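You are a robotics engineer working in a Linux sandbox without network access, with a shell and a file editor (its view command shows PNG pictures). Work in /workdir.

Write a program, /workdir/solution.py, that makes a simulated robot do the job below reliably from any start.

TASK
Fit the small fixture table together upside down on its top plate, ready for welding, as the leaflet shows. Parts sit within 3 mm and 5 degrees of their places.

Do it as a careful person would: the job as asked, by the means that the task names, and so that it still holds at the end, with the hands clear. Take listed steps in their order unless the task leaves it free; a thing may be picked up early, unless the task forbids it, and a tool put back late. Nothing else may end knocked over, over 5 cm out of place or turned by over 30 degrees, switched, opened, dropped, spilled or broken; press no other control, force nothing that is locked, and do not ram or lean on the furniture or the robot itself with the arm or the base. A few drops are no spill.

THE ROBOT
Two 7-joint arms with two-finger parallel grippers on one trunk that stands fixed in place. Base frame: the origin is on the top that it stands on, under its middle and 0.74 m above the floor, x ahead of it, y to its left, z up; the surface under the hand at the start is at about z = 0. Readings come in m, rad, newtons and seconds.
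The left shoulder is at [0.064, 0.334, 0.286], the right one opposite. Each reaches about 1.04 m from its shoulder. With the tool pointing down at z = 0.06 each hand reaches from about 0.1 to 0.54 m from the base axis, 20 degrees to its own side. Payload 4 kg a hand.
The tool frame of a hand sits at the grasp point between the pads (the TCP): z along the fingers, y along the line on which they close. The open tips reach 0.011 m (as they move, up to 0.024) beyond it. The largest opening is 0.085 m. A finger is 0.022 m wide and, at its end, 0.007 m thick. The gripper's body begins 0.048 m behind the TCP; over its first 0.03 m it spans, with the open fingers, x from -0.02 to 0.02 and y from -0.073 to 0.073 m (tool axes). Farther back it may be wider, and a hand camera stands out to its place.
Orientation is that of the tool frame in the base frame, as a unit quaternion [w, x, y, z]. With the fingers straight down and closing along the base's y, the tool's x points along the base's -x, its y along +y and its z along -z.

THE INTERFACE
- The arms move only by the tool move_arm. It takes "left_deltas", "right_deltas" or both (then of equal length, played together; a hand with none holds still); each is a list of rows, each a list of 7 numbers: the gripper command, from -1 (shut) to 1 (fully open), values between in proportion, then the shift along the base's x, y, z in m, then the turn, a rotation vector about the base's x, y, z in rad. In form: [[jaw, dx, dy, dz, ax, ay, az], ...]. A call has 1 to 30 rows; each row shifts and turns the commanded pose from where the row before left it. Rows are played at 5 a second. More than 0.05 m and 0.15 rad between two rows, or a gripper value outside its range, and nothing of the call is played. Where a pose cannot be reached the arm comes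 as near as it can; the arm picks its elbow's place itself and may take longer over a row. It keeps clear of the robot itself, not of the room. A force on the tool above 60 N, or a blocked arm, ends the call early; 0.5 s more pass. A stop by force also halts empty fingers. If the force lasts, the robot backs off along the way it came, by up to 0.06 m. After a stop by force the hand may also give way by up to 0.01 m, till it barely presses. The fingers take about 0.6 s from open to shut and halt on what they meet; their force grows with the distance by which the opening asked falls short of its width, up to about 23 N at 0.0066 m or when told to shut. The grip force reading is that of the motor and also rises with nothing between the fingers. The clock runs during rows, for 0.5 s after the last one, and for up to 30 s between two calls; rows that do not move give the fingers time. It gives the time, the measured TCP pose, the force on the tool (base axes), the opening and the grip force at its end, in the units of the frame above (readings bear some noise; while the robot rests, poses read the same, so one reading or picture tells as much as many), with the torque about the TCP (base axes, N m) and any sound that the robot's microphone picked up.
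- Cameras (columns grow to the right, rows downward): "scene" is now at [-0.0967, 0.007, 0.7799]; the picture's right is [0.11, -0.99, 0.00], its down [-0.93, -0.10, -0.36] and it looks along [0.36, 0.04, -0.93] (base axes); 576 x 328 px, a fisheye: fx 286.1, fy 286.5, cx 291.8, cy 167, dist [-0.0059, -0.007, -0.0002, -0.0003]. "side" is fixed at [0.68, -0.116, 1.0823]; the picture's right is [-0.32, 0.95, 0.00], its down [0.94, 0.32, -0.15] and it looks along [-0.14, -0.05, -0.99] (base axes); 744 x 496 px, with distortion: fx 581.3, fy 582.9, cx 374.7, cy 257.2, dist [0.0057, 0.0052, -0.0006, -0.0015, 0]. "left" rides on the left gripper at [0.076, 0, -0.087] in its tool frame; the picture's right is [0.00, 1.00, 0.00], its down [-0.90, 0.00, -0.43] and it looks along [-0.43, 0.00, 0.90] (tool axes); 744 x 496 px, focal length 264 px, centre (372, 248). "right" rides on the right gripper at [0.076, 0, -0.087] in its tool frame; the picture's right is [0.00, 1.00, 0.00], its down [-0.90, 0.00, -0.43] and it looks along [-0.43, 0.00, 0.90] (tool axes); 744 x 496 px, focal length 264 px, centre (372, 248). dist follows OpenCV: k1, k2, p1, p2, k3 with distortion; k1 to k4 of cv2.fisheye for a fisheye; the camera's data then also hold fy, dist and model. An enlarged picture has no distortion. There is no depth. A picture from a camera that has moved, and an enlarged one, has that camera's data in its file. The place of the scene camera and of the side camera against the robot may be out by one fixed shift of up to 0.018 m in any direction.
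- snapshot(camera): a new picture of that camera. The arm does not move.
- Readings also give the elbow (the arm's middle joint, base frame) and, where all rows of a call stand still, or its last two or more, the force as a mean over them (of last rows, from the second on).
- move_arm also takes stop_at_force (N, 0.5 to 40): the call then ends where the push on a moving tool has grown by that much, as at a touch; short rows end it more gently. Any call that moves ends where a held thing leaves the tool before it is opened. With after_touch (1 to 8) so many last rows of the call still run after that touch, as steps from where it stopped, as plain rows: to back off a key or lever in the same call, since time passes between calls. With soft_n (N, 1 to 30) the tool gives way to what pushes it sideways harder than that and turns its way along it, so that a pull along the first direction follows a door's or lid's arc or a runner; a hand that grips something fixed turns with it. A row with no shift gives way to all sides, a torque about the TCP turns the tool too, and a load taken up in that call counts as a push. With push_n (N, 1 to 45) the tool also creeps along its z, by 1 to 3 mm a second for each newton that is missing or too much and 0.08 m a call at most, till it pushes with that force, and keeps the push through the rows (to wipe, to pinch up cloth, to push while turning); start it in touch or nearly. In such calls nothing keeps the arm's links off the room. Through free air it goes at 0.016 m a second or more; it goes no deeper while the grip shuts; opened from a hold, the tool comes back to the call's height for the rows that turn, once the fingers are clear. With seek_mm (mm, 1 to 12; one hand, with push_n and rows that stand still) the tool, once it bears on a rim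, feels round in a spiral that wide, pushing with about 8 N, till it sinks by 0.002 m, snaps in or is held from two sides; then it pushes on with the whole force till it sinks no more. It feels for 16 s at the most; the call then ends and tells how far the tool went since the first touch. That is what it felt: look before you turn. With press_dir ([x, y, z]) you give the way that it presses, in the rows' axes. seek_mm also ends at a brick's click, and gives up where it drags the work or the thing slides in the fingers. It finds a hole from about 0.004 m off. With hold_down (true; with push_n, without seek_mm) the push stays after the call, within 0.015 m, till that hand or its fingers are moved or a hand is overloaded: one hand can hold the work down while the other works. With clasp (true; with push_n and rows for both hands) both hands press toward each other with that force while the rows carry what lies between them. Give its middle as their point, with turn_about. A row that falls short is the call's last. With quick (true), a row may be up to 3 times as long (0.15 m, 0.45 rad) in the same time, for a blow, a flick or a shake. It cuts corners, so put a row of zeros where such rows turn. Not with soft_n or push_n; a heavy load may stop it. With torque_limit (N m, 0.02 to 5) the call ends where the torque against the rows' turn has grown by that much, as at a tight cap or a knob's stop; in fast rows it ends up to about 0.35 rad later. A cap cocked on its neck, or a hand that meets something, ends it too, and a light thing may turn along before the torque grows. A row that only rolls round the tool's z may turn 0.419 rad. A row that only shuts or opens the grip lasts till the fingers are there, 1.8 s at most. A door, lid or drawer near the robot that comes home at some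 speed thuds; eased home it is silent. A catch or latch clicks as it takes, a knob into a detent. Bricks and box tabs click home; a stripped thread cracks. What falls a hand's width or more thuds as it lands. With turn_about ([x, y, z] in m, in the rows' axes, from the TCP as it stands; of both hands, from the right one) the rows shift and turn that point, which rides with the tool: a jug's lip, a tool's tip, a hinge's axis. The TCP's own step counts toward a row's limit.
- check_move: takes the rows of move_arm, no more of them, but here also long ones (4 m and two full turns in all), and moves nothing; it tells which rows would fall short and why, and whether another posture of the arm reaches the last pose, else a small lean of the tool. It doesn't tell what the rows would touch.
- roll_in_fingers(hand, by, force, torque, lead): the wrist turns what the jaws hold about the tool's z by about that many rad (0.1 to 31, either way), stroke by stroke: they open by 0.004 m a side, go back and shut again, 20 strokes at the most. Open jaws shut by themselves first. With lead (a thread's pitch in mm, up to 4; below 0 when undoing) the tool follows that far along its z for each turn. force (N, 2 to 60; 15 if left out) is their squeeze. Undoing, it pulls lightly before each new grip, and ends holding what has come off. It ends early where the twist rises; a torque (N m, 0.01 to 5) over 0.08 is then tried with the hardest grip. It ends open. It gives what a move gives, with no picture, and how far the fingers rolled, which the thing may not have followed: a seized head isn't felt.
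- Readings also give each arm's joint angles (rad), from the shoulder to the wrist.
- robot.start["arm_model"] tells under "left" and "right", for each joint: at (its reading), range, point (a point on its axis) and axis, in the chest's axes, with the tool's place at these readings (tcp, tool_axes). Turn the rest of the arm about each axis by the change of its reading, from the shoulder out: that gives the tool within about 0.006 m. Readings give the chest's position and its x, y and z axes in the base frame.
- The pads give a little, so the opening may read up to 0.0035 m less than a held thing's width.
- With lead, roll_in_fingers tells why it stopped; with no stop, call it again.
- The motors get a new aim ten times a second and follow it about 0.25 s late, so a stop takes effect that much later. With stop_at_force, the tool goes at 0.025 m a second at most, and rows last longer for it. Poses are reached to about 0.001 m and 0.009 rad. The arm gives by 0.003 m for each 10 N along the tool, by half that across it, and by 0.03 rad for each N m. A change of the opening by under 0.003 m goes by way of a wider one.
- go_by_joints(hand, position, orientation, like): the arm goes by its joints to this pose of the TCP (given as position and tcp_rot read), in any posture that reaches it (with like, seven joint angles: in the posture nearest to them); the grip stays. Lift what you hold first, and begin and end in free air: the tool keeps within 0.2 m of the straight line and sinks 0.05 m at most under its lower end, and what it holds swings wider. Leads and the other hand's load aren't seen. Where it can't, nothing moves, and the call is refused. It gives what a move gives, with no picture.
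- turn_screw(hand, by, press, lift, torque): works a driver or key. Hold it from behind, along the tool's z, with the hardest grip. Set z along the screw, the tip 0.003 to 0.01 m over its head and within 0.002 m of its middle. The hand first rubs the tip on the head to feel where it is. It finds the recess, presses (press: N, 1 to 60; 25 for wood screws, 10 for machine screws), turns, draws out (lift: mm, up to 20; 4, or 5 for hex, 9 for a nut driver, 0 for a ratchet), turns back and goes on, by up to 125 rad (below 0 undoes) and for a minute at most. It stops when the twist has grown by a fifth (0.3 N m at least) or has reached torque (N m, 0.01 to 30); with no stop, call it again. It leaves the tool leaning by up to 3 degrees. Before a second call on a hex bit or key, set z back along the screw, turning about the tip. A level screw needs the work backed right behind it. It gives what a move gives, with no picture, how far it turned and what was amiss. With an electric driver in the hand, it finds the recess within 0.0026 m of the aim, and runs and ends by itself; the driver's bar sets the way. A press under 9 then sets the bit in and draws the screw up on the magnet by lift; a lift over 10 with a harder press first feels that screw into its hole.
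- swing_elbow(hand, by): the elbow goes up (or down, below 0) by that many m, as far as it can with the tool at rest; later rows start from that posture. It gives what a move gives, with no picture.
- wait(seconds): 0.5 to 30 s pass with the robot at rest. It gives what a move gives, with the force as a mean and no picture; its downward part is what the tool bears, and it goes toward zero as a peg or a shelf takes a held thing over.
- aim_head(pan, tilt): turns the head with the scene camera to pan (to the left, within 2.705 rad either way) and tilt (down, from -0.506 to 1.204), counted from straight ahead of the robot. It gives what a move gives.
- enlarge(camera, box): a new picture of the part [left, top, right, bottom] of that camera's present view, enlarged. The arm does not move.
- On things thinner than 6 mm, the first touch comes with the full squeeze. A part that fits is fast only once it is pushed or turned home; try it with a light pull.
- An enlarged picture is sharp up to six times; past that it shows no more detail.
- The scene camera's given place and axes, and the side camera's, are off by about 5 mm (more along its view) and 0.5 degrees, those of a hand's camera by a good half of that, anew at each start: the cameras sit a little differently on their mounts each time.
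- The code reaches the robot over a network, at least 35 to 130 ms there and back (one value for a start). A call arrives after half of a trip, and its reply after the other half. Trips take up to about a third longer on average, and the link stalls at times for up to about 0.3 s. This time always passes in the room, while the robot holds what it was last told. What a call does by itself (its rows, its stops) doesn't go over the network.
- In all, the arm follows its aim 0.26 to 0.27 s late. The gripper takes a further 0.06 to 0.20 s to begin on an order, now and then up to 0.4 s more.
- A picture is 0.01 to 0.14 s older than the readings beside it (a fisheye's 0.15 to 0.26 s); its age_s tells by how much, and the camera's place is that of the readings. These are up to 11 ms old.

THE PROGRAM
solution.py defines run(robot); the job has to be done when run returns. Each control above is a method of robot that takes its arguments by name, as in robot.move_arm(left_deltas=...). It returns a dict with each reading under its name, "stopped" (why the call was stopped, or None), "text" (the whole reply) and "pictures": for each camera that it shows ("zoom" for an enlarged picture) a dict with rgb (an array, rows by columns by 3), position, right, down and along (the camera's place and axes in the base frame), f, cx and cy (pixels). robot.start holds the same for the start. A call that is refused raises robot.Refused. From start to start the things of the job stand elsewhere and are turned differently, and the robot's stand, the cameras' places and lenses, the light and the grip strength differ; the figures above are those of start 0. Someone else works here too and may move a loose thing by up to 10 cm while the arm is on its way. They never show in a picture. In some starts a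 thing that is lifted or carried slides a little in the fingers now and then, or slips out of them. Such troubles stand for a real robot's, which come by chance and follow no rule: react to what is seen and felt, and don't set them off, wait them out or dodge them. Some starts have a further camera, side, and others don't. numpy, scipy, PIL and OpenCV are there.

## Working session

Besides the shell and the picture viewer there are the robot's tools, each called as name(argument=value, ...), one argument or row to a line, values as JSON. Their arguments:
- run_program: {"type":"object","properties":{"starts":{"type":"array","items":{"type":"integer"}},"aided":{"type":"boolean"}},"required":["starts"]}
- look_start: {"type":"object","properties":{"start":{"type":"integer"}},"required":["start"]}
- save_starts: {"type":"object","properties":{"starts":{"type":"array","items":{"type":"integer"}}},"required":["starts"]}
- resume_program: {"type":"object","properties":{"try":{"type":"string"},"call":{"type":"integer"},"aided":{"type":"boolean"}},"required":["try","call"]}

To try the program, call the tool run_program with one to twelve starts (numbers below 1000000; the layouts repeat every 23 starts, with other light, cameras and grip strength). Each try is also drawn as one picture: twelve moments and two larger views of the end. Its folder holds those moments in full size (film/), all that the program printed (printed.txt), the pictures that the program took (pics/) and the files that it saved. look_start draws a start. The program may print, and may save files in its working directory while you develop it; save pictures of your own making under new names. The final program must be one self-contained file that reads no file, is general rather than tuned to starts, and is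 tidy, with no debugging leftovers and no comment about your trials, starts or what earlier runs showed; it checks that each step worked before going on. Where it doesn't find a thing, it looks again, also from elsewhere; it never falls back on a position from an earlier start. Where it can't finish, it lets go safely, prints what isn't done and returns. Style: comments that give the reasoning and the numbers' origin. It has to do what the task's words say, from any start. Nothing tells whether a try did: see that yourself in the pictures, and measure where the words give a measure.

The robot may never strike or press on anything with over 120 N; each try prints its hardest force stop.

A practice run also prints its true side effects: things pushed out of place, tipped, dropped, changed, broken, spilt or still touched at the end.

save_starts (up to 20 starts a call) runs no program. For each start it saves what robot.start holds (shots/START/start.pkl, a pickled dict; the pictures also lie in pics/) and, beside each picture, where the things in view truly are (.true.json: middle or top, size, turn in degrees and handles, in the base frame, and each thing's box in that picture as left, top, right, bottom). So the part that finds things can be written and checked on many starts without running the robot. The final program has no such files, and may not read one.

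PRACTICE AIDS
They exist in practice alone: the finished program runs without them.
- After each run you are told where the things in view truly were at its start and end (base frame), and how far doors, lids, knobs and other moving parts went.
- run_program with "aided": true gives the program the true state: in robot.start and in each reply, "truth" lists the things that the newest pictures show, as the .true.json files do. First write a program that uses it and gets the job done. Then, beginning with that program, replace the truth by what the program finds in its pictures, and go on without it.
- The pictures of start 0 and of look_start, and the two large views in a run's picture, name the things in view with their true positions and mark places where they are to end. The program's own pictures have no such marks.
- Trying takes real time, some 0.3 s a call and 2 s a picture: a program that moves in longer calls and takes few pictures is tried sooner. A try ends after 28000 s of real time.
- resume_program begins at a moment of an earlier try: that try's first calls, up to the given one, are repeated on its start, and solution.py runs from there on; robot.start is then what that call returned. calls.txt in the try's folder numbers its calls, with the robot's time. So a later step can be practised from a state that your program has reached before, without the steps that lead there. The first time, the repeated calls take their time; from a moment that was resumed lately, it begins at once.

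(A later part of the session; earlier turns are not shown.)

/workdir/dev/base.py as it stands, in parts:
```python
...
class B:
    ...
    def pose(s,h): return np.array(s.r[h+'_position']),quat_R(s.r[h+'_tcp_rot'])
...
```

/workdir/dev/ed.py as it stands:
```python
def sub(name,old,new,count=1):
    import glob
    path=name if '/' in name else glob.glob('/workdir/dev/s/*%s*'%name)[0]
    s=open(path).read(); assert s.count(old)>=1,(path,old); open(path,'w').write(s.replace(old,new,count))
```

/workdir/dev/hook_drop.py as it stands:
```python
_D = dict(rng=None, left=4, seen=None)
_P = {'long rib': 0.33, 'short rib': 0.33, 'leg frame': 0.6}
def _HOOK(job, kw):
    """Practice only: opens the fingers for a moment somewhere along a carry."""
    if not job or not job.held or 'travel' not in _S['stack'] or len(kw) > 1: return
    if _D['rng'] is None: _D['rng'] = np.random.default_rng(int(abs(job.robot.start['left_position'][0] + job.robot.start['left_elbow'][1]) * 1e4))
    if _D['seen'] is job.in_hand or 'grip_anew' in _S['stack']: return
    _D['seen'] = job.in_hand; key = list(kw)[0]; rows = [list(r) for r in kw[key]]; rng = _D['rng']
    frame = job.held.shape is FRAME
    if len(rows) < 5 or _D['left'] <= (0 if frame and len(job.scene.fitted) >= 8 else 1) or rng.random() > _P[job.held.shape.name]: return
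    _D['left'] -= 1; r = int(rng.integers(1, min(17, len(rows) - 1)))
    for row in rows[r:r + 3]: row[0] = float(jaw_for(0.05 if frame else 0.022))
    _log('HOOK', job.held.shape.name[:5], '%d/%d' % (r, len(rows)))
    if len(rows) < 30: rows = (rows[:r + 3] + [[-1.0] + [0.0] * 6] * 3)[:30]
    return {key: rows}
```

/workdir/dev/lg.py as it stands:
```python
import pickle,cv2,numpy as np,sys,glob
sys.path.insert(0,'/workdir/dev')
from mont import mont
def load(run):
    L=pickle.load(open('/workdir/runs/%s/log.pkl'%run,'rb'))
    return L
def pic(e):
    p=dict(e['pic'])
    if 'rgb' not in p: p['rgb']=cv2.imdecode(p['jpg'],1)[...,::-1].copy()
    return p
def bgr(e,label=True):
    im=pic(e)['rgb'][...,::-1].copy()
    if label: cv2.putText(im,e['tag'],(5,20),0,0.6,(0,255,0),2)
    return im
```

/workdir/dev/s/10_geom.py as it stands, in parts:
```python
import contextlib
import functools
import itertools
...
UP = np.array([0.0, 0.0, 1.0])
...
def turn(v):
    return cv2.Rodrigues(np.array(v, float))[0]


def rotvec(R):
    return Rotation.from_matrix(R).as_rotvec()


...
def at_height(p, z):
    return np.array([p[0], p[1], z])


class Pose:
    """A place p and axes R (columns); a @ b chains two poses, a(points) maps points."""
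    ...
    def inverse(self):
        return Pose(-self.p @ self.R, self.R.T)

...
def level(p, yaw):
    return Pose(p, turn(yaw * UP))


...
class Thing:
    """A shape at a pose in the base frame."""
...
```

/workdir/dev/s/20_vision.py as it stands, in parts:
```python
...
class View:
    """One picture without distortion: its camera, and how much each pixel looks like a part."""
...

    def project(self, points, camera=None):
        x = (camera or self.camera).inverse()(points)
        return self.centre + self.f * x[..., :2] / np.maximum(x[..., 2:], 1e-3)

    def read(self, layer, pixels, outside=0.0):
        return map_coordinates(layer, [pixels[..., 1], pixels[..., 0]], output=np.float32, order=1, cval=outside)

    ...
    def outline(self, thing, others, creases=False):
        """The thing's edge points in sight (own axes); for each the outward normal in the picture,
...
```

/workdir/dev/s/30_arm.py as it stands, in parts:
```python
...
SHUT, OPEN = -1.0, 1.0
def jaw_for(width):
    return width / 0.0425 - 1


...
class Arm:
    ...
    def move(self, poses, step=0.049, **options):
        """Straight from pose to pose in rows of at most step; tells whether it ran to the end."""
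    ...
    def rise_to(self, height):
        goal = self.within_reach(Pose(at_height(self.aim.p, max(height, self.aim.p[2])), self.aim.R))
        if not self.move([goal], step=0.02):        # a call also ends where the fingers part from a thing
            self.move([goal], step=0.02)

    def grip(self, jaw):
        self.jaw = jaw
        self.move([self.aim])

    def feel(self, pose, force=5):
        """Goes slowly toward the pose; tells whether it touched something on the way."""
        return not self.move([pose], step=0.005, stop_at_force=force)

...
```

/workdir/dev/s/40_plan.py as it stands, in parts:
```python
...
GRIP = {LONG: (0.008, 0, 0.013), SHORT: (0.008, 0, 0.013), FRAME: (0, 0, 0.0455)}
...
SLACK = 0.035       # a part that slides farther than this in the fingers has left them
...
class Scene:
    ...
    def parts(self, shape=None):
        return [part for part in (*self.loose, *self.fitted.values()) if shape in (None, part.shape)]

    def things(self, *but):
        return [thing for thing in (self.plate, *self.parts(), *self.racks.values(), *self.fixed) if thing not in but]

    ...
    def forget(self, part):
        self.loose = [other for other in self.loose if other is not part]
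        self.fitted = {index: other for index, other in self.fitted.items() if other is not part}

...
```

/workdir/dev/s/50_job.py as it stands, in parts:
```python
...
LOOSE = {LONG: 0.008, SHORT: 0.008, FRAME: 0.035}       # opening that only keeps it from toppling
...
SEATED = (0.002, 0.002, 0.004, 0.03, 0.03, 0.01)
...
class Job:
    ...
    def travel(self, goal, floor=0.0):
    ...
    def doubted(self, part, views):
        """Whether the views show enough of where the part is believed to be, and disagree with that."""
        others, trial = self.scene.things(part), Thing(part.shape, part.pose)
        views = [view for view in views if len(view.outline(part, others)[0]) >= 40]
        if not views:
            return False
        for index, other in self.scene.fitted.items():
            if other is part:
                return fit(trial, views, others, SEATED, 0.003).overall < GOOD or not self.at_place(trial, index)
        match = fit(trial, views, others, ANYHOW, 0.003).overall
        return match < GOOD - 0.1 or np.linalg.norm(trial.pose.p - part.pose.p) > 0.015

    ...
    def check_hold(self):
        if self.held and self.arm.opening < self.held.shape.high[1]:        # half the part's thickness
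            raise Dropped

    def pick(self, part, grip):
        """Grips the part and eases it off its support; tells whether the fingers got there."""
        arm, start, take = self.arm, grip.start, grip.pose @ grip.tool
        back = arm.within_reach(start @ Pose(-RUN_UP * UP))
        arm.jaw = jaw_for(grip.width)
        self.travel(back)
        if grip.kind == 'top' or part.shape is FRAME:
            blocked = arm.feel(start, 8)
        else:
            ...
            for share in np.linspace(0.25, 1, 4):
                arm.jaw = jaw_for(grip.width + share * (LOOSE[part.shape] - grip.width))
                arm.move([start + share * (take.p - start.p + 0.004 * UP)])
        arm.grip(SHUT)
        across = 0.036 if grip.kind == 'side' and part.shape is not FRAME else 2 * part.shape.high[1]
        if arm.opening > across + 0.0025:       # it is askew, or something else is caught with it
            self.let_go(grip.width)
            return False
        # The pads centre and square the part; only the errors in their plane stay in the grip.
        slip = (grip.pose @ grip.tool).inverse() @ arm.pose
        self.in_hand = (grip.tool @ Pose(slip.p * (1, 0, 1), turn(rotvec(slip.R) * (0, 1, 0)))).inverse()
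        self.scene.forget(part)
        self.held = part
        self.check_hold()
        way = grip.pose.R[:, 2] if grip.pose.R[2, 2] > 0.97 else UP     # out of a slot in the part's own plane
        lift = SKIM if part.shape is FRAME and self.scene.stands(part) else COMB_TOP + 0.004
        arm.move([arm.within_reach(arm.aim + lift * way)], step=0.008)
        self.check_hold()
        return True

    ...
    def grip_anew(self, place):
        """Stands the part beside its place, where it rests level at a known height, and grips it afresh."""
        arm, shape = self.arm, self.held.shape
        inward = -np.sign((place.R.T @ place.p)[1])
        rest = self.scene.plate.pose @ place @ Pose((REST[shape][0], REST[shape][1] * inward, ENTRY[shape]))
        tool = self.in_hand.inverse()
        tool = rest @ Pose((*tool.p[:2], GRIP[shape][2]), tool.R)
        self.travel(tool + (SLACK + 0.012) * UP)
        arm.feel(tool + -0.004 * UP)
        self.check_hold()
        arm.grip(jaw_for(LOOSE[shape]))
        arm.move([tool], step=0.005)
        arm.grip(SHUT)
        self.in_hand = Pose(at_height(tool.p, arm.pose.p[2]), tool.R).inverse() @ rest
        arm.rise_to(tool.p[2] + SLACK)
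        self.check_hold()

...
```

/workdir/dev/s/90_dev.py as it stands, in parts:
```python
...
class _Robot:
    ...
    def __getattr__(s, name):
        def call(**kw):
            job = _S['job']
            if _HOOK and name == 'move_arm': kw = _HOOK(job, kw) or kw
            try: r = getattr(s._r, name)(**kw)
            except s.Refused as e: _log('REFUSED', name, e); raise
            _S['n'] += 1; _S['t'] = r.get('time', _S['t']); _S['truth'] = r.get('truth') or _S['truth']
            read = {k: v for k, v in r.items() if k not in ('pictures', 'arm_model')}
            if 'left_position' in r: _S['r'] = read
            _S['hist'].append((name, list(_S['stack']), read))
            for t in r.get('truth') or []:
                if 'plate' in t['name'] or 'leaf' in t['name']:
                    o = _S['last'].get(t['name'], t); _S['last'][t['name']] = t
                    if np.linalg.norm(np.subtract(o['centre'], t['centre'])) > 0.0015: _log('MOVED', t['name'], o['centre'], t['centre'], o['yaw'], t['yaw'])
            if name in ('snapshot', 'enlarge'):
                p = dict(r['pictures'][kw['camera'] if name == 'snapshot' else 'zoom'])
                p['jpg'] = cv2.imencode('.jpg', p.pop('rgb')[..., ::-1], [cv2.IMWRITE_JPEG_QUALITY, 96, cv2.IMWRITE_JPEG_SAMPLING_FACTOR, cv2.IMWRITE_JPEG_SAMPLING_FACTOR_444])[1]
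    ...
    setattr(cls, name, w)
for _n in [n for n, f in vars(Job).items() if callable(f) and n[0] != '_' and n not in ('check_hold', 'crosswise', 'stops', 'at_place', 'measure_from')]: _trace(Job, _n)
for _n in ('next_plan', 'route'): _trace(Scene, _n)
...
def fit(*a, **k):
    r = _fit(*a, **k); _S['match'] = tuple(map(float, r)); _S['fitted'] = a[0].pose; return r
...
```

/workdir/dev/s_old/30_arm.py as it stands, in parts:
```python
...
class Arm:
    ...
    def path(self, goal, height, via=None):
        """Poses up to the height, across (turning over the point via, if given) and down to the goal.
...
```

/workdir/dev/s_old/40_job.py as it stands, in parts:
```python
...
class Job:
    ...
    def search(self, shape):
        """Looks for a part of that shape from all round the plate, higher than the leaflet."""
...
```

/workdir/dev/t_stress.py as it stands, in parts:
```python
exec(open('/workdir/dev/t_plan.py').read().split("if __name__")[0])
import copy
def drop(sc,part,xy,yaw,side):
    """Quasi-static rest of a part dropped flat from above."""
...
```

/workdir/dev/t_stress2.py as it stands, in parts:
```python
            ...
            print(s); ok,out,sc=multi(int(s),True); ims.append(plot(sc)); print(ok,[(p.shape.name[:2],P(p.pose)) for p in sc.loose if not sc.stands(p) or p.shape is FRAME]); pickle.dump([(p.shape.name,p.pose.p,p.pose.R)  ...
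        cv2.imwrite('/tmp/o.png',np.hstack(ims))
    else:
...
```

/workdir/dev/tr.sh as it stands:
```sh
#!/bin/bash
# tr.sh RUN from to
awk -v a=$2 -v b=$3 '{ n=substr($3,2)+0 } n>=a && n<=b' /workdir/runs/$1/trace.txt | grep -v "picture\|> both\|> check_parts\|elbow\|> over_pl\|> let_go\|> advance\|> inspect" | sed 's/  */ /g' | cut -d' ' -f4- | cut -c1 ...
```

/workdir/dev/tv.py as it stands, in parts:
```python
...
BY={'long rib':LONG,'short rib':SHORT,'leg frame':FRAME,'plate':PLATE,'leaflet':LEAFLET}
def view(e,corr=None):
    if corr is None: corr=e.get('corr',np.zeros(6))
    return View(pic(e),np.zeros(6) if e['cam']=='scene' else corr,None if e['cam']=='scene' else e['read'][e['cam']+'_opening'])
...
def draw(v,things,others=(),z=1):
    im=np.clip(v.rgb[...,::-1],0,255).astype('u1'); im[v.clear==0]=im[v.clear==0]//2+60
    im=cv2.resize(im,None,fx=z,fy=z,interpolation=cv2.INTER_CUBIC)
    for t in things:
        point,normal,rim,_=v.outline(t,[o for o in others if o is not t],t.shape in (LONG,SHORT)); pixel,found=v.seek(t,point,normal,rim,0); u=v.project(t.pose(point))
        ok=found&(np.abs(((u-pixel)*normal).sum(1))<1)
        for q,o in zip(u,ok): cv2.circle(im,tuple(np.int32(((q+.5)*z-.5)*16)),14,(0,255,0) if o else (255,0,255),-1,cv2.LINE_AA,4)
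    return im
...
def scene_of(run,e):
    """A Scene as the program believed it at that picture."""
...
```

```bash
cd /workdir && cat > /tmp/a.py <<'E'
exec(open('/workdir/dev/tv.py').read())
import re,copy,os
def lit(v,T):
    w=copy.copy(v); w.clear=v.clear*(cv2.dilate(cv2.GaussianBlur(v.rgb[...,1],(0,0),1),np.ones((3,3)))>T); return w
for d in sorted(glob.glob('/workdir/runs/02[0-8]*')):
    if not os.path.exists(d+'/log.pkl'): continue
    run=d.split('/')[-1]; L=None
    for l in open(d+'/trace.txt'):
        m=re.search(r'#(\d+) +< doubted True (\w+) \w+@\(([^)]*)\) ([\d.]+) (.*)',l)
        if not m or float(m[4])<0.26 or float(m[4])>0.6: continue
        p=m[3].split(); z=float(p[2])
        if not (abs(z-0.021)<0.0008) or p[4]!='t0': continue
        L=L or load(run); n=int(m[1]); k=max(i for i,e in enumerate(L) if e['n']<=n); e=L[k]
        try: sc=scene_of(run,e)
        except Exception as x: print(run,x); continue
        part=min(sc.parts(),key=lambda t:np.linalg.norm(t.pose.p-np.array(p[:3],float))); out=[]
        if np.linalg.norm(part.pose.p-np.array(p[:3],float))>0.003: 
            part=Thing(BY[m[2]+' rib'],level(np.array(p[:3],float),np.radians(float(p[3][1:]))))
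        V=[view(x) for x in L[k-1:k+1]]
        for T in (0,25,32,40,50):
            t=Thing(part.shape,part.pose); vs_=[lit(v,T) for v in V]; O=[o for o in sc.things(part) if np.linalg.norm(o.pose.p-part.pose.p)>0.003]
            out.append('%.2f(%d)'%(fit(t,vs_,O,SEATED,0.003).overall,sum(len(v.outline(t,O)[0]) for v in vs_)))
        print(run,n,m[2],m[4],*out,m[5][-36:])
E
timeout 560 python /tmp/a.py
```

```text
021_start16 130 long 0.31 0.27(287) 0.26(283) 0.22(236) 0.21(217) 0.21(211) [ 0.2 -6.9  0.9] yaw 0.0 tilt 0.0/23
021_start18 380 long 0.30 0.33(188) 0.33(188) 0.33(188) 0.33(188) 0.33(188) -0.4 -7.1  1.1] yaw -0.0 tilt 0.0/24
021_start18 386 short 0.49 0.40(113) 0.40(113) 0.45(111) 0.50(111) 0.51(109) [ 1.   0.1 -8.9] yaw -0.0 tilt 0.0/5
021_start18 392 short 0.44 0.44(181) 0.46(181) 0.48(181) 0.51(180) 0.55(175) [ 1.   0.1 -8.9] yaw -0.0 tilt 0.0/5
021_start20 357 short 0.43 0.93(37) 0.93(37) 0.92(33) 0.92(33) 0.92(33) [-0.  -0.1  0.1] yaw -0.1 tilt 0.0/0
021_start23 189 long 0.28 0.26(189) 0.26(189) 0.26(189) 0.26(189) 0.26(189) [-0.8  4.4  0.9] yaw 0.1 tilt 0.0/21
021_start9 166 long 0.28 0.26(320) 0.26(320) 0.26(320) 0.26(320) 0.26(319) h [0.3 7.2 1. ] yaw -0.0 tilt 0.0/24
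022_start16 134 long 0.36 0.05(290) 0.05(290) 0.07(299) 0.06(292) 0.06(290)  0.3 -7.1  1. ] yaw -0.0 tilt 0.0/22
022_start23 159 long 0.32 0.21(326) 0.21(326) 0.21(326) 0.21(326) 0.21(326) .6 -10.6   1.1] yaw -0.1 tilt 0.0/29
022_start25 93 long 0.27 0.11(236) 0.11(236) 0.11(236) 0.11(236) 0.11(236) th [0.2 6.7 0.8] yaw 0.1 tilt 0.0/22
026_start16 1007 long 0.42 0.05(196) 0.05(196) 0.05(196) 0.05(196) 0.05(196) 0.1 20.7 10.9] yaw -0.1 tilt 0.0/102
026_start18 129 long 0.36 0.20(314) 0.20(314) 0.20(314) 0.20(314) 0.20(314) -0.4  6.4  0.9] yaw -0.0 tilt 0.0/23
026_start9 215 long 0.48 0.14(236) 0.14(236) 0.14(236) 0.14(236) 0.14(236) th [0.2 6.5 1.1] yaw 0.0 tilt 0.0/21
027_start16 200 long 0.36 0.26(348) 0.26(348) 0.26(346) 0.27(336) 0.28(327)  0.1 -6.9  0.9] yaw -0.0 tilt 0.0/23
027_start16 285 long 0.30 0.18(263) 0.18(263) 0.18(263) 0.18(263) 0.18(263) h [0.4 5.7 0.9] yaw -0.0 tilt 0.0/22
027_start18 129 long 0.33 0.19(185) 0.19(185) 0.19(185) 0.19(185) 0.19(185) [-0.3  7.6  1.1] yaw 0.0 tilt 0.0/25
027_start27 481 long 0.55 0.56(92) 0.73(68) 0.85(61) 0.84(61) 0.89(58)  [-0.1  0.3 -0.2] yaw 0.1 tilt 0.0/0
027_start31 209 long 0.26 0.15(259) 0.15(259) 0.15(259) 0.15(259) 0.15(259) th [0.4 7.  0.9] yaw 0.0 tilt 0.0/26
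027_start31 347 long 0.37 0.23(225) 0.23(222) 0.23(222) 0.24(221) 0.24(220) [ 0.  -6.5  0.9] yaw 0.0 tilt 0.0/23
027_start9 268 long 0.45 0.22(322) 0.19(309) 0.12(270) 0.14(274) 0.13(270) [-0.1 -6.6  0.9] yaw 0.0 tilt 0.0/22
028_start41 323 short 0.58 0.59(125) 0.86(67) 0.94(57) 0.96(48) 0.98(41) .58 (0.3479 0.1347 0.0195 y90.0 t0) 
028_start41 359 short 0.56 0.54(122) 0.80(69) 0.90(52) 0.94(44) 0.93(37) .47 (0.3479 0.1347 0.0196 y89.9 t0) 
028_start41 367 short 0.58 0.64(69) 0.90(41) 0.95(37) 0.93(34) 0.97(30) .41 (0.3484 0.1350 0.0206 y90.1 t0) 
```

```bash
cd /workdir && dev/tr.sh 028_start37 279 395 150 | grep -v "rest error" | awk '/push_n/{n++; if(n%4) next} {print}' | head -120
```

```text
#280 < pick True 
#280 > seat (0.1015 0.0000 0.0185 y-90.0 t0) True
#284 < track_plate True 0.89 0.84 0.96 plate@(0.4494 0.1344 0.0025 y-0.0 t0) 
#287 move ['stop_at_force'] pos-aim [ 1.6 -0.7 -0.3] z 73.5 F [ 1. 0.6 -2.7] o 3.6 
#287 > work_in (0.5509 0.1247 0.0348 y-90.0 t171)
#289 move ['stop_at_force'] pos-aim [-0.2 0.3 6.1] z 37.9 F [-0.6 2.3 -0.4] o 3.6 stopped in row 9 (left hand): the force 
#293 move ['push_n'] pos-aim [-1.4 0.3 -0.1] z 37.5 F [-3.8 -0.8 5.6] o 3.6 
#297 move ['push_n'] pos-aim [-1.4 -0.2 -0.1] z 37.4 F [-2.5 0.2 5. ] o 3.6 
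#297 > caught [0.551 0.125 0.038] [-0.000 -1.000 0.000]
#298 move [] pos-aim [ 1.9 -0.3 -1. ] z 37.4 F [ 0.1 -0.5 2. ] o 3.6 
#299 move [] pos-aim [-1.1 -0.1 -1. ] z 37.4 F [-3.5 -0.9 5.2] o 3.6 
#300 move [] pos-aim [ 0.5 -0.1 -1. ] z 37.4 F [-3.9 -0.7 3.5] o 3.6 
#301 < caught False 
#301 < work_in False 
#305 < track_plate True 0.87 0.82 0.94 plate@(0.4495 0.1345 0.0026 y-0.0 t0) 
#305 > grip_anew (0.1015 0.0000 0.0185 y-90.0 t0)
#308 move ['stop_at_force'] pos-aim [ 3. -0.5 7.5] z 73.6 F [ 0.1 -0.3 -2.6] o 3.6 stopped in row 11 (left hand): the force 
#312 < grip_anew None 
#314 < track_plate True 0.94 0.91 0.97 plate@(0.4495 0.1345 0.0025 y-0.0 t0) 
#317 move ['stop_at_force'] pos-aim [-1.3 0.4 0.2] z 73.1 F [ 0.2 -0.7 -2.4] o 4.2 
#317 > work_in (0.5510 0.1247 0.0339 y-90.0 t171)
#319 move ['stop_at_force'] pos-aim [ 0.2 -0.1 26.2] z 57.1 F [-0. 0.7 -1.8] o 4.2 stopped in row 6 (left hand): the force 
#322 move ['push_n'] pos-aim [ 0.5 1.5 -0.2] z 56.8 F [0.1 2.1 3.1] o 4.2 
#326 move ['push_n'] pos-aim [-1.6 2.5 0. ] z 57.0 F [-1.2 2.4 3.8] o 4.2 
#327 > caught [0.551 0.125 0.057] [-0.001 -1.000 0.000]
#328 move [] pos-aim [ 1.8 -0.1 -1.1] z 57.0 F [-0.7 -0.9 4. ] o 4.2 
#329 move [] pos-aim [ 2.8 -0.5 -1.1] z 57.0 F [-0.2 -1.5 1.3] o 4.2 
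#330 move [] pos-aim [ 3.1 -0.3 -1.2] z 56.9 F [ 0.8 -1.1 1.9] o 4.2 
#331 < caught False 
#331 < work_in False 
#331 > work_in (0.5510 0.1272 0.0339 y-90.0 t171)
#333 move ['stop_at_force'] pos-aim [-0.9 0.4 8.1] z 39.0 F [ 0.6 0.5 -1.7] o 4.2 stopped in row 6 (left hand): the force 
#335 move ['push_n'] pos-aim [0.3 0.7 0. ] z 38.9 F [-0.7 -0.4 3. ] o 4.2 
#339 move ['push_n'] pos-aim [1.9 0.1 0. ] z 38.9 F [-0.4 0.4 2.7] o 4.2 
#341 > caught [0.551 0.128 0.039] [-0.001 -1.000 0.000]
#342 move [] pos-aim [ 1.6 -0.2 -1. ] z 38.9 F [-1.8 -0.6 2.7] o 4.2 
#343 move [] pos-aim [-1.5 -0.1 -1. ] z 38.9 F [-5.5 -0.9 4.3] o 4.2 
#344 move [] pos-aim [ 0. -0.1 -1. ] z 38.9 F [-5.1 -1.2 3.4] o 4.2 
#345 < caught False 
#345 < work_in False 
#345 > work_in (0.5510 0.1222 0.0339 y-90.0 t171)
#346 move [] pos-aim [-5.8 0.4 -1.6] z 38.8 F [-11.8 -0.8 5. ] o 4.2 
#347 move ['stop_at_force'] pos-aim [-5.7 0.4 7.9] z 38.8 F [ 0.1 1.3 -1.5] o 4.2 stopped in row 2 (left hand): the force 
#348 move ['push_n'] pos-aim [-5.7 -0.9 0. ] z 38.8 F [-8. -3.9 5.4] o 4.2 
#352 move ['push_n'] pos-aim [-0. -2.5 0. ] z 38.8 F [-0.5 -3.9 3.9] o 4.2 
#355 > caught [0.551 0.128 0.039] [-0.001 -1.000 0.000]
#356 move [] pos-aim [ 1.2 -0.1 -1.1] z 38.9 F [-0.8 -1.1 4.3] o 4.2 
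#357 move [] pos-aim [-1.5 -0. -1.2] z 38.8 F [-2.7 0.2 2.1] o 4.2 
#358 move [] pos-aim [ 0.1 -0.1 -1.2] z 38.8 F [-2.7 -0.3 4.6] o 4.2 
#359 move ['push_n'] pos-aim [ 0.1 0. -1.2] z 38.8 F [-2.6 -0.8 5.3] o 4.2 
#359 < caught False 
#359 < work_in False 
#363 < track_plate True 0.89 0.82 0.97 plate@(0.4495 0.1343 0.0025 y-0.0 t0) 
#363 > grip_anew (0.1015 0.0000 0.0185 y-90.0 t0)
#366 move ['stop_at_force'] pos-aim [ 1. -0.3 9.4] z 75.4 F [-0.3 0.4 -1.5] o 4.2 stopped in row 11 (left hand): the force 
#370 < grip_anew None 
#372 < track_plate True 0.96 0.98 0.96 plate@(0.4495 0.1345 0.0025 y0.0 t0) 
#375 move ['stop_at_force'] pos-aim [-0.6 -0.1 -1.1] z 72.0 F [ 0.4 -0.7 -2.4] o 4.1 
#375 > work_in (0.5511 0.1249 0.0341 y-90.0 t171)
#377 move ['stop_at_force'] pos-aim [ 0.9 -0.4 20.7] z 51.8 F [ 0.7 0.3 -1.5] o 4.1 stopped in row 7 (left hand): the force 
#381 move ['push_n'] pos-aim [-1.3 -0.2 0. ] z 51.7 F [-1.4 -0.5 4.5] o 4.1 
#385 move ['push_n'] pos-aim [-1.1 0.3 0.3] z 51.7 F [-1.7 0. 4.4] o 4.1 
#385 > caught [0.551 0.125 0.052] [0.001 -1.000 0.000]
#386 move [] pos-aim [ 1.6 -0.3 -0.9] z 51.8 F [ 0.5 -0.8 0.5] o 4.1 
#387 move [] pos-aim [ 1. -0.1 -1. ] z 51.7 F [-0.2 0.2 3.7] o 4.1 
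#388 move [] pos-aim [ 2.3 -0.1 -1. ] z 51.7 F [ 0.3 -0.5 3.2] o 4.1 
#389 < caught False 
#389 < work_in False 
#389 > work_in (0.5511 0.1299 0.0341 y-90.0 t171)
#391 move ['stop_at_force'] pos-aim [-0.4 0.2 5.5] z 36.6 F [ 2.7 1.2 -2.2] o 4.1 stopped in row 5 (left hand): the force 
#392 < work_in True 
#392 < seat True 
```

```bash
cd /workdir && cat > /tmp/e.py <<'E'
exec(open('/workdir/dev/ed.py').read())
sub('vision','''    def project(self, points, camera=None):''','''    def lit(self):
        """The same view without its deep shadows: under a quarter of the wood's brightness, edges fade out."""
        view = copy.copy(self)
        view.clear = self.clear * (cv2.dilate(cv2.GaussianBlur(self.rgb[..., 1], (0, 0), 1), np.ones((3, 3))) > 30)
        return view

    def project(self, points, camera=None):''')
sub('geom','import functools','import copy\nimport functools')
sub('job','''        views = [view for view in views if len(view.outline(part, others)[0]) >= 40]''','''        views = [view for view in map(View.lit, views) if len(view.outline(part, others)[0]) >= 40]''')
E
python /tmp/e.py; cat > /tmp/a.py <<'E'
exec(open('/workdir/dev/tv.py').read())
ims=[]
for run,ns in (('028_start37',(284,305,314,363,372)),('028_start39',(600,615,625,660,672))):
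    L=load(run)
    for e in L:
        if e.get('held') and ns[0]<=e['n']<=ns[-1]+30 and len(ims)<(5 if '37' in run else 10):
            v=view(e); name,p,R=e['held']; r=e['read']; w,x,y,z=r['left_tcp_rot']; pose=Pose(r['left_position'],Rotation.from_quat([x,y,z,w]).as_matrix())
            t=Thing(BY[name],pose@Pose(p,R)); im=draw(v,[t],[t],1)[:400,272:472]; im=cv2.resize(im,None,fx=1.6,fy=1.6); cv2.putText(im,'#%d'%e['n'],(5,20),0,0.6,(0,255,255),2); ims.append(im)
while len(ims)<10: ims.append(ims[0]*0)
cv2.imwrite('/tmp/o.png',np.vstack([np.hstack(ims[:5]),np.hstack(ims[5:])]))
E
python /tmp/a.py
```

```text
(no output)
```

View /tmp/o.png

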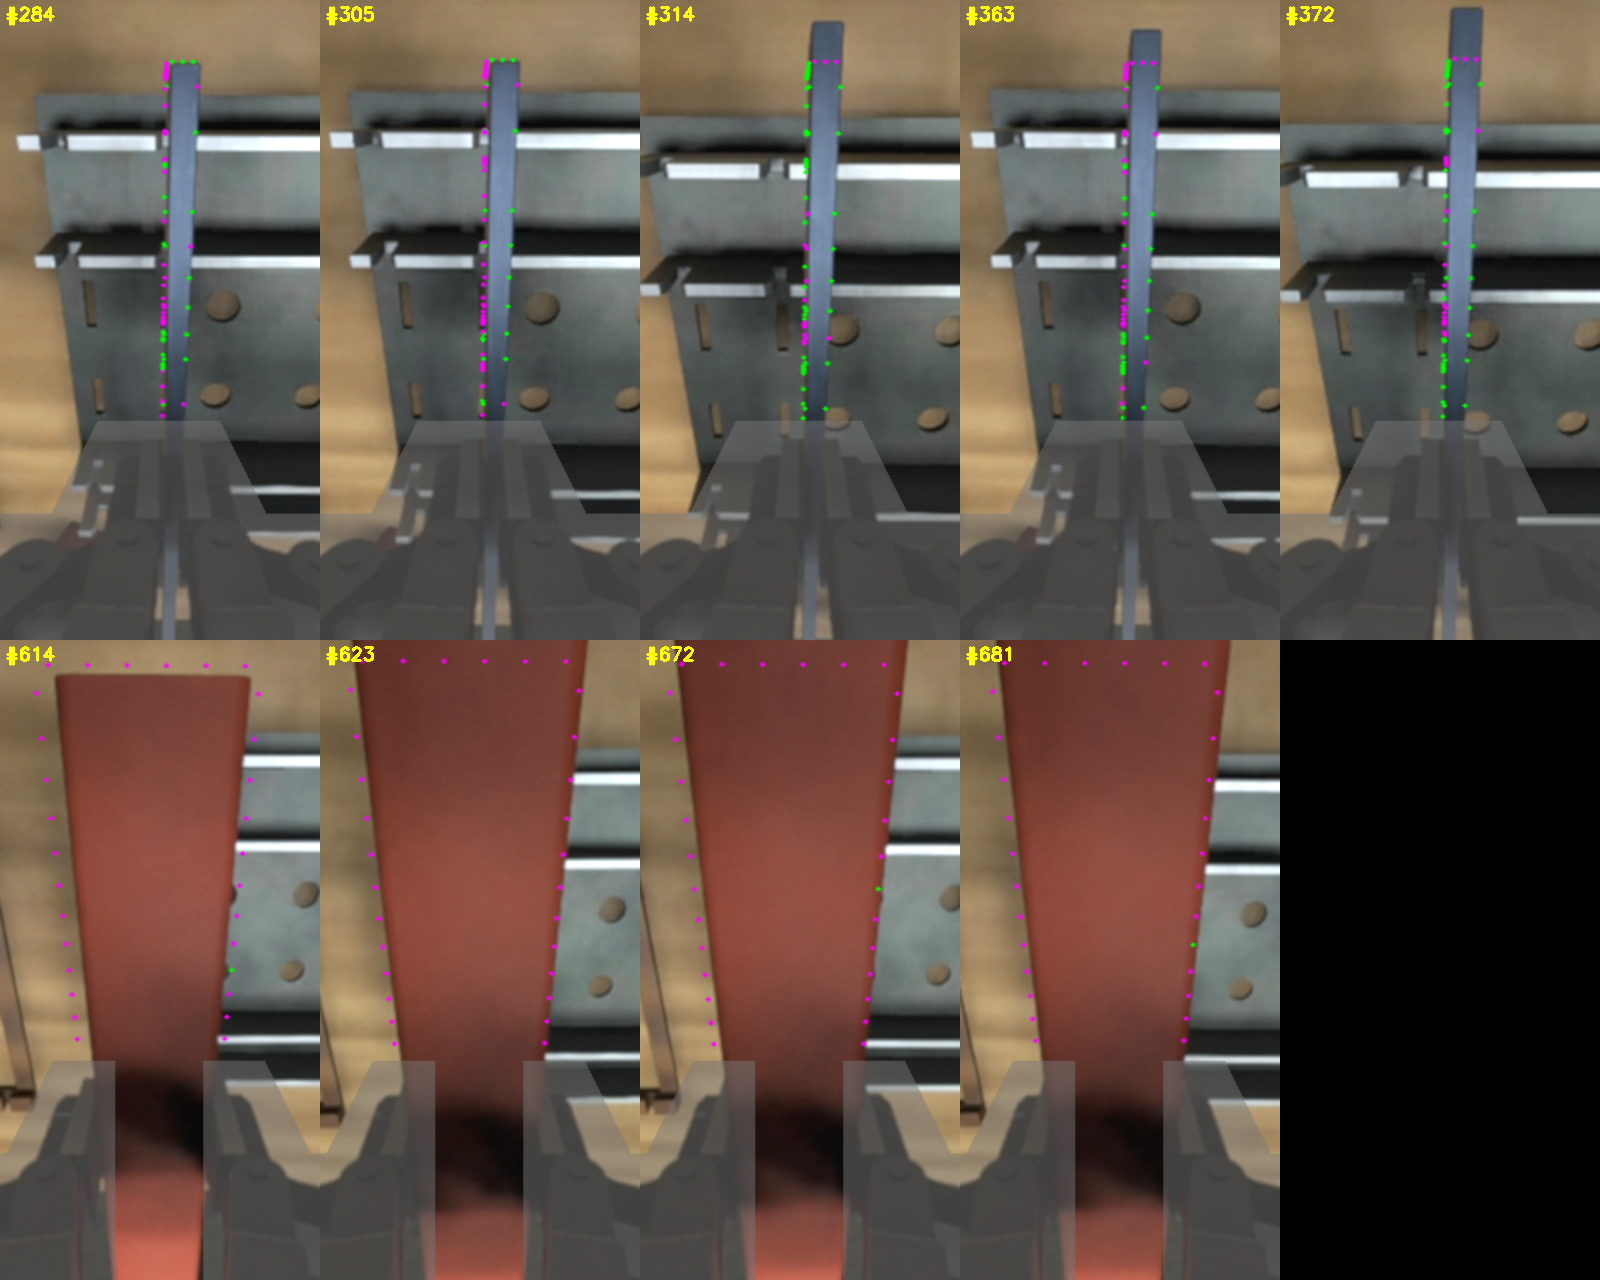

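```bash
cd /workdir && cat > /tmp/a.py <<'E'
import glob,re,numpy as np
np.set_printoptions(precision=1,suppress=True)
R=[]
for f in sorted(glob.glob('/workdir/runs/02[0-7]*/trace.txt')):
    L=open(f).read().split('\n'); prev=None
    for i,l in enumerate(L):
        m=re.search(r'< (pick|grip_anew|work_in) \w+ vs truth \[([^\]]*)\]',l)
        if m and m[1]=='grip_anew':
            j=i
            while '> grip_anew' not in L[j]: j-=1
            t=[re.search(r'pos-aim \[([^\]]*)\]',x) for x in L[j:i] if 'stop_at_force' in x]
            if t: R.append((float(t[0][1].split()[0]),float(t[0][1].split()[2]),float(m[2].split()[0]),prev[1],prev[0],f[14:25],l.split()[2]))
        if m: prev=(m[1],float(m[2].split()[0]))
a=np.array([r[:4] for r in R]); print(len(a),'corr |touch err| vs |after|',np.corrcoef(abs(a[:,0]),abs(a[:,2]))[0,1],'rms touch',a[:,0].std(),'rms after',np.sqrt((a[:,2]**2).mean()))
for r in sorted(R,key=lambda r:-abs(r[2]))[:22]: print(r)
E
python /tmp/a.py
```

```text
98 corr |touch err| vs |after| 0.3901445388267003 rms touch 1.2624078062923072 rms after 2.2363645790908615
(-0.6, 8.3, -9.8, -8.7, 'work_in', '020_start1/', '#114')
(0.6, 2.3, -9.3, -9.7, 'work_in', '020_start1/', '#169')
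(3.5, 19.6, -4.2, 0.3, 'work_in', '020_start10', '#309')
(-2.8, 3.6, 4.2, 0.9, 'pick', '021_start20', '#383')
(1.9, 9.1, -4.0, -1.1, 'work_in', '020_start11', '#455')
(2.7, 30.6, -4.0, -0.4, 'work_in', '020_start5/', '#322')
(-3.3, 20.3, -4.0, -1.2, 'work_in', '027_start31', '#192')
(2.1, 11.0, -3.5, -1.0, 'work_in', '021_start18', '#340')
(-2.2, 23.7, -3.5, -0.1, 'pick', '021_start9/', '#419')
(-0.6, 33.7, -3.4, -1.7, 'pick', '021_start18', '#280')
(-0.0, 30.4, 3.3, 3.7, 'pick', '021_start23', '#271')
(1.8, 10.4, -3.3, -0.1, 'pick', '027_start35', '#143')
(2.9, 4.9, -3.2, -0.0, 'pick', '027_start16', '#381')
(-0.1, 4.1, 3.1, 3.6, 'work_in', '021_start20', '#410')
(1.7, 33.7, -2.9, -0.1, 'pick', '027_start36', '#158')
(2.2, 14.6, -2.8, -0.3, 'pick', '027_start18', '#261')
(-0.4, 21.7, -2.7, -2.2, 'pick', '022_start23', '#272')
(1.9, 7.3, -2.6, 0.5, 'pick', '026_start18', '#184')
(-2.3, 5.0, 2.5, -0.2, 'pick', '027_start9/', '#319')
(0.9, 12.1, -2.4, 0.4, 'work_in', '020_start5/', '#107')
(-0.5, 20.7, 2.4, -0.2, 'pick', '021_start14', '#205')
(-2.0, 1.4, 2.3, -0.4, 'pick', '021_start9/', '#79')
```

```bash
cd /workdir && cat > /tmp/e.py <<'E'
exec(open('/workdir/dev/ed.py').read())
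sub('job','''        # The pads centre and square the part; only the errors in their plane stay in the grip.
        slip = (grip.pose @ grip.tool).inverse() @ arm.pose
        self.in_hand = (grip.tool @ Pose(slip.p * (1, 0, 1), turn(rotvec(slip.R) * (0, 1, 0)))).inverse()
        self.scene.forget(part)
''','''        self.note_grip(grip.pose, grip.tool)
        self.scene.forget(part)
''')
sub('job','''    def pick(self, part, grip):''','''    def note_grip(self, pose, tool):
        """Enters how a part at that pose lies in the hand, whose TCP was meant to be at tool in the part's axes.
        The pads centre and square the part; only the errors in their plane stay in the grip."""
        slip = (pose @ tool).inverse() @ self.arm.pose
        self.in_hand = (tool @ Pose(slip.p * (1, 0, 1), turn(rotvec(slip.R) * (0, 1, 0)))).inverse()

    def pick(self, part, grip):''')
sub('job','''        tool = rest @ Pose((*tool.p[:2], GRIP[shape][2]), tool.R)
        self.travel(tool + (SLACK + 0.012) * UP)
        arm.feel(tool + -0.004 * UP)
        self.check_hold()
        arm.grip(jaw_for(LOOSE[shape]))
        arm.move([tool], step=0.005)
        arm.grip(SHUT)
        self.in_hand = Pose(at_height(tool.p, arm.pose.p[2]), tool.R).inverse() @ rest
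        arm.rise_to(tool.p[2] + SLACK)
''','''        tool = Pose(at_height(tool.p, GRIP[shape][2]), tool.R)
        self.travel(rest @ tool + (SLACK + 0.012) * UP)
        arm.feel(rest @ tool + -0.004 * UP)
        self.check_hold()
        rest += at_height(arm.pose.p - rest(tool.p), 0)        # it stands where the hand really came down
        arm.grip(jaw_for(LOOSE[shape]))
        arm.move([rest @ tool], step=0.005)
        arm.grip(SHUT)
        self.note_grip(rest, tool)
        arm.rise_to(arm.aim.p[2] + SLACK)
''')
E
python /tmp/e.py; sed -i "s/'check_hold', 'crosswise'/'check_hold', 'note_grip', 'crosswise'/" dev/s/90_dev.py; grep -n "_D\['seen'\]" dev/hook_drop.py | head -2; dev/tr.sh 028_start46 45 80 150 | grep -v "rest error" | head -50
```

```text
7:    if _D['seen'] is job.in_hand or 'grip_anew' in _S['stack']: return
8:    _D['seen'] = job.in_hand; key = list(kw)[0]; rows = [list(r) for r in kw[key]]; rng = _D['rng']
#45 < next_plan PLAN long rib@(0.6064 -0.3608 0.0241 y45.1 t0) [top cost 0.00 tool-tilt 0 roll 0] goal (0.4534 -0.1847 0.0210 y-45.0 t0) cpu 0.7
#50 < measure 1.00 long rib@(0.6066 -0.3608 0.0242 y45.1 t0) 1.00 1.00 0.99
#50 < inspect True 
#50 > pick long rib@(0.6066 -0.3608 0.0242 y45.1 t0) [top cost 0.00 tool-tilt 0 roll 0]
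#53 move ['stop_at_force'] pos-aim [ 0.3 -0. 0.5] z 37.7 F [-0.4 0.4 -0.6] o 21.1 
#55 < pick True 
#55 > seat (-0.0000 -0.0565 0.0185 y180.0 t0) True
#59 < track_plate True 0.94 0.96 0.91 plate@(0.4137 -0.2246 0.0026 y134.9 t0) 
#62 move ['stop_at_force'] pos-aim [-1.5 0.2 -0.1] z 41.3 F [-0.2 -0.8 -3. ] o 3.7 
#62 > work_in (0.4596 -0.1906 0.0344 y-45.1 t180)
#64 move ['stop_at_force'] pos-aim [0.7 0.5 7.8] z 39.2 F [ 0.1 0.1 -2.4] o 3.7 stopped in row 3 (right hand): the force 
#65 move ['push_n'] pos-aim [ 0.5 -1.1 0. ] z 39.2 F [ 0.3 -3.3 5.9] o 3.7 
#66 move ['push_n'] pos-aim [ 0.9 -0.4 -0.4] z 38.8 F [1.8 1.6 3.5] o 3.7 
#67 move ['push_n'] pos-aim [-0.8 0.5 0.2] z 39.0 F [0.3 1.6 6.1] o 3.7 
#68 move ['push_n'] pos-aim [-1.3 -1.5 0. ] z 39.0 F [-2.3 -1.3 4.5] o 3.7 
#69 move ['push_n'] pos-aim [ 0.1 -1.2 -0.2] z 38.8 F [ 0.9 -1.8 1.2] o 3.7 
#70 move ['push_n'] pos-aim [ 0.4 1.2 -0.9] z 37.9 F [ 0.5 2.5 -0.6] o 3.7 
#71 move ['push_n'] pos-aim [-1.8 3.9 -0.3] z 37.6 F [-2.6 5.4 2.7] o 3.7 
#72 move ['push_n'] pos-aim [-3.7 1.4 0. ] z 37.6 F [-6.4 3.2 5.1] o 3.7 
#72 > caught [0.459 -0.189 0.038] [0.706 -0.708 0.000]
#73 move [] pos-aim [ 1. 0.2 -1. ] z 37.6 F [-4.7 1.9 3. ] o 3.7 
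#74 move [] pos-aim [-2. 0. -0.8] z 37.8 F [-8. 2.2 1.2] o 3.7 
#75 move [] pos-aim [-0.4 0. -0.8] z 37.8 F [-7.5 2.1 3.5] o 3.7 
#76 move ['push_n'] pos-aim [-0.4 0.2 -1. ] z 37.6 F [-7.4 1.5 4.4] o 3.7 
#76 < caught False 
#76 < work_in False 
#80 < track_plate True 0.95 0.99 0.90 plate@(0.4139 -0.2246 0.0026 y135.0 t0) 
#80 > grip_anew (-0.0000 -0.0565 0.0185 y180.0 t0)
```

```bash
cd /workdir && ls dev/s runs | head -60 && wc -l dev/s/*.py && cat dev/build.sh
```

```text
dev/s:
10_geom.py
20_vision.py
30_arm.py
40_plan.py
50_job.py
90_dev.py

runs:
003_start3
004_start3
005_start3
006_start3
007_start4
008_start4
009_start4
010_start4
011_start4
012_start0
012_start11
012_start7
013_start0
013_start1
013_start10
013_start11
013_start12
013_start2
013_start22
013_start5
013_start6
013_start7
013_start8
013_start9
014_start4
014_start9
015_start10
016_start24
016_start28
016_start30
017_start3
017_start7
018_start0
018_start1
018_start10
018_start11
018_start12
018_start2
018_start22
018_start4
018_start5
018_start6
018_start8
018_start9
019_start0
019_start22
020_start0
020_start1
020_start10
020_start11
020_start12
   254 dev/s/10_geom.py
   243 dev/s/20_vision.py
   240 dev/s/30_arm.py
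   399 dev/s/40_plan.py
   698 dev/s/50_job.py
   109 dev/s/90_dev.py
  1943 total
#!/bin/bash
# build.sh [dev [extra file]]
cd /workdir/dev/s
python - "$@" <<'P'
import sys,glob
parts=[open(f).read().strip('\n') for f in sorted(glob.glob('[0-8]*.py'))]
s='\n\n\n'.join(parts)+'\n'
if len(sys.argv)>2: s+='\n\n'+open(sys.argv[2]).read()
if len(sys.argv)>1: s+=open('90_dev.py').read()
compile(s,'solution.py','exec'); open('/workdir/solution.py','w').write(s)
P
```

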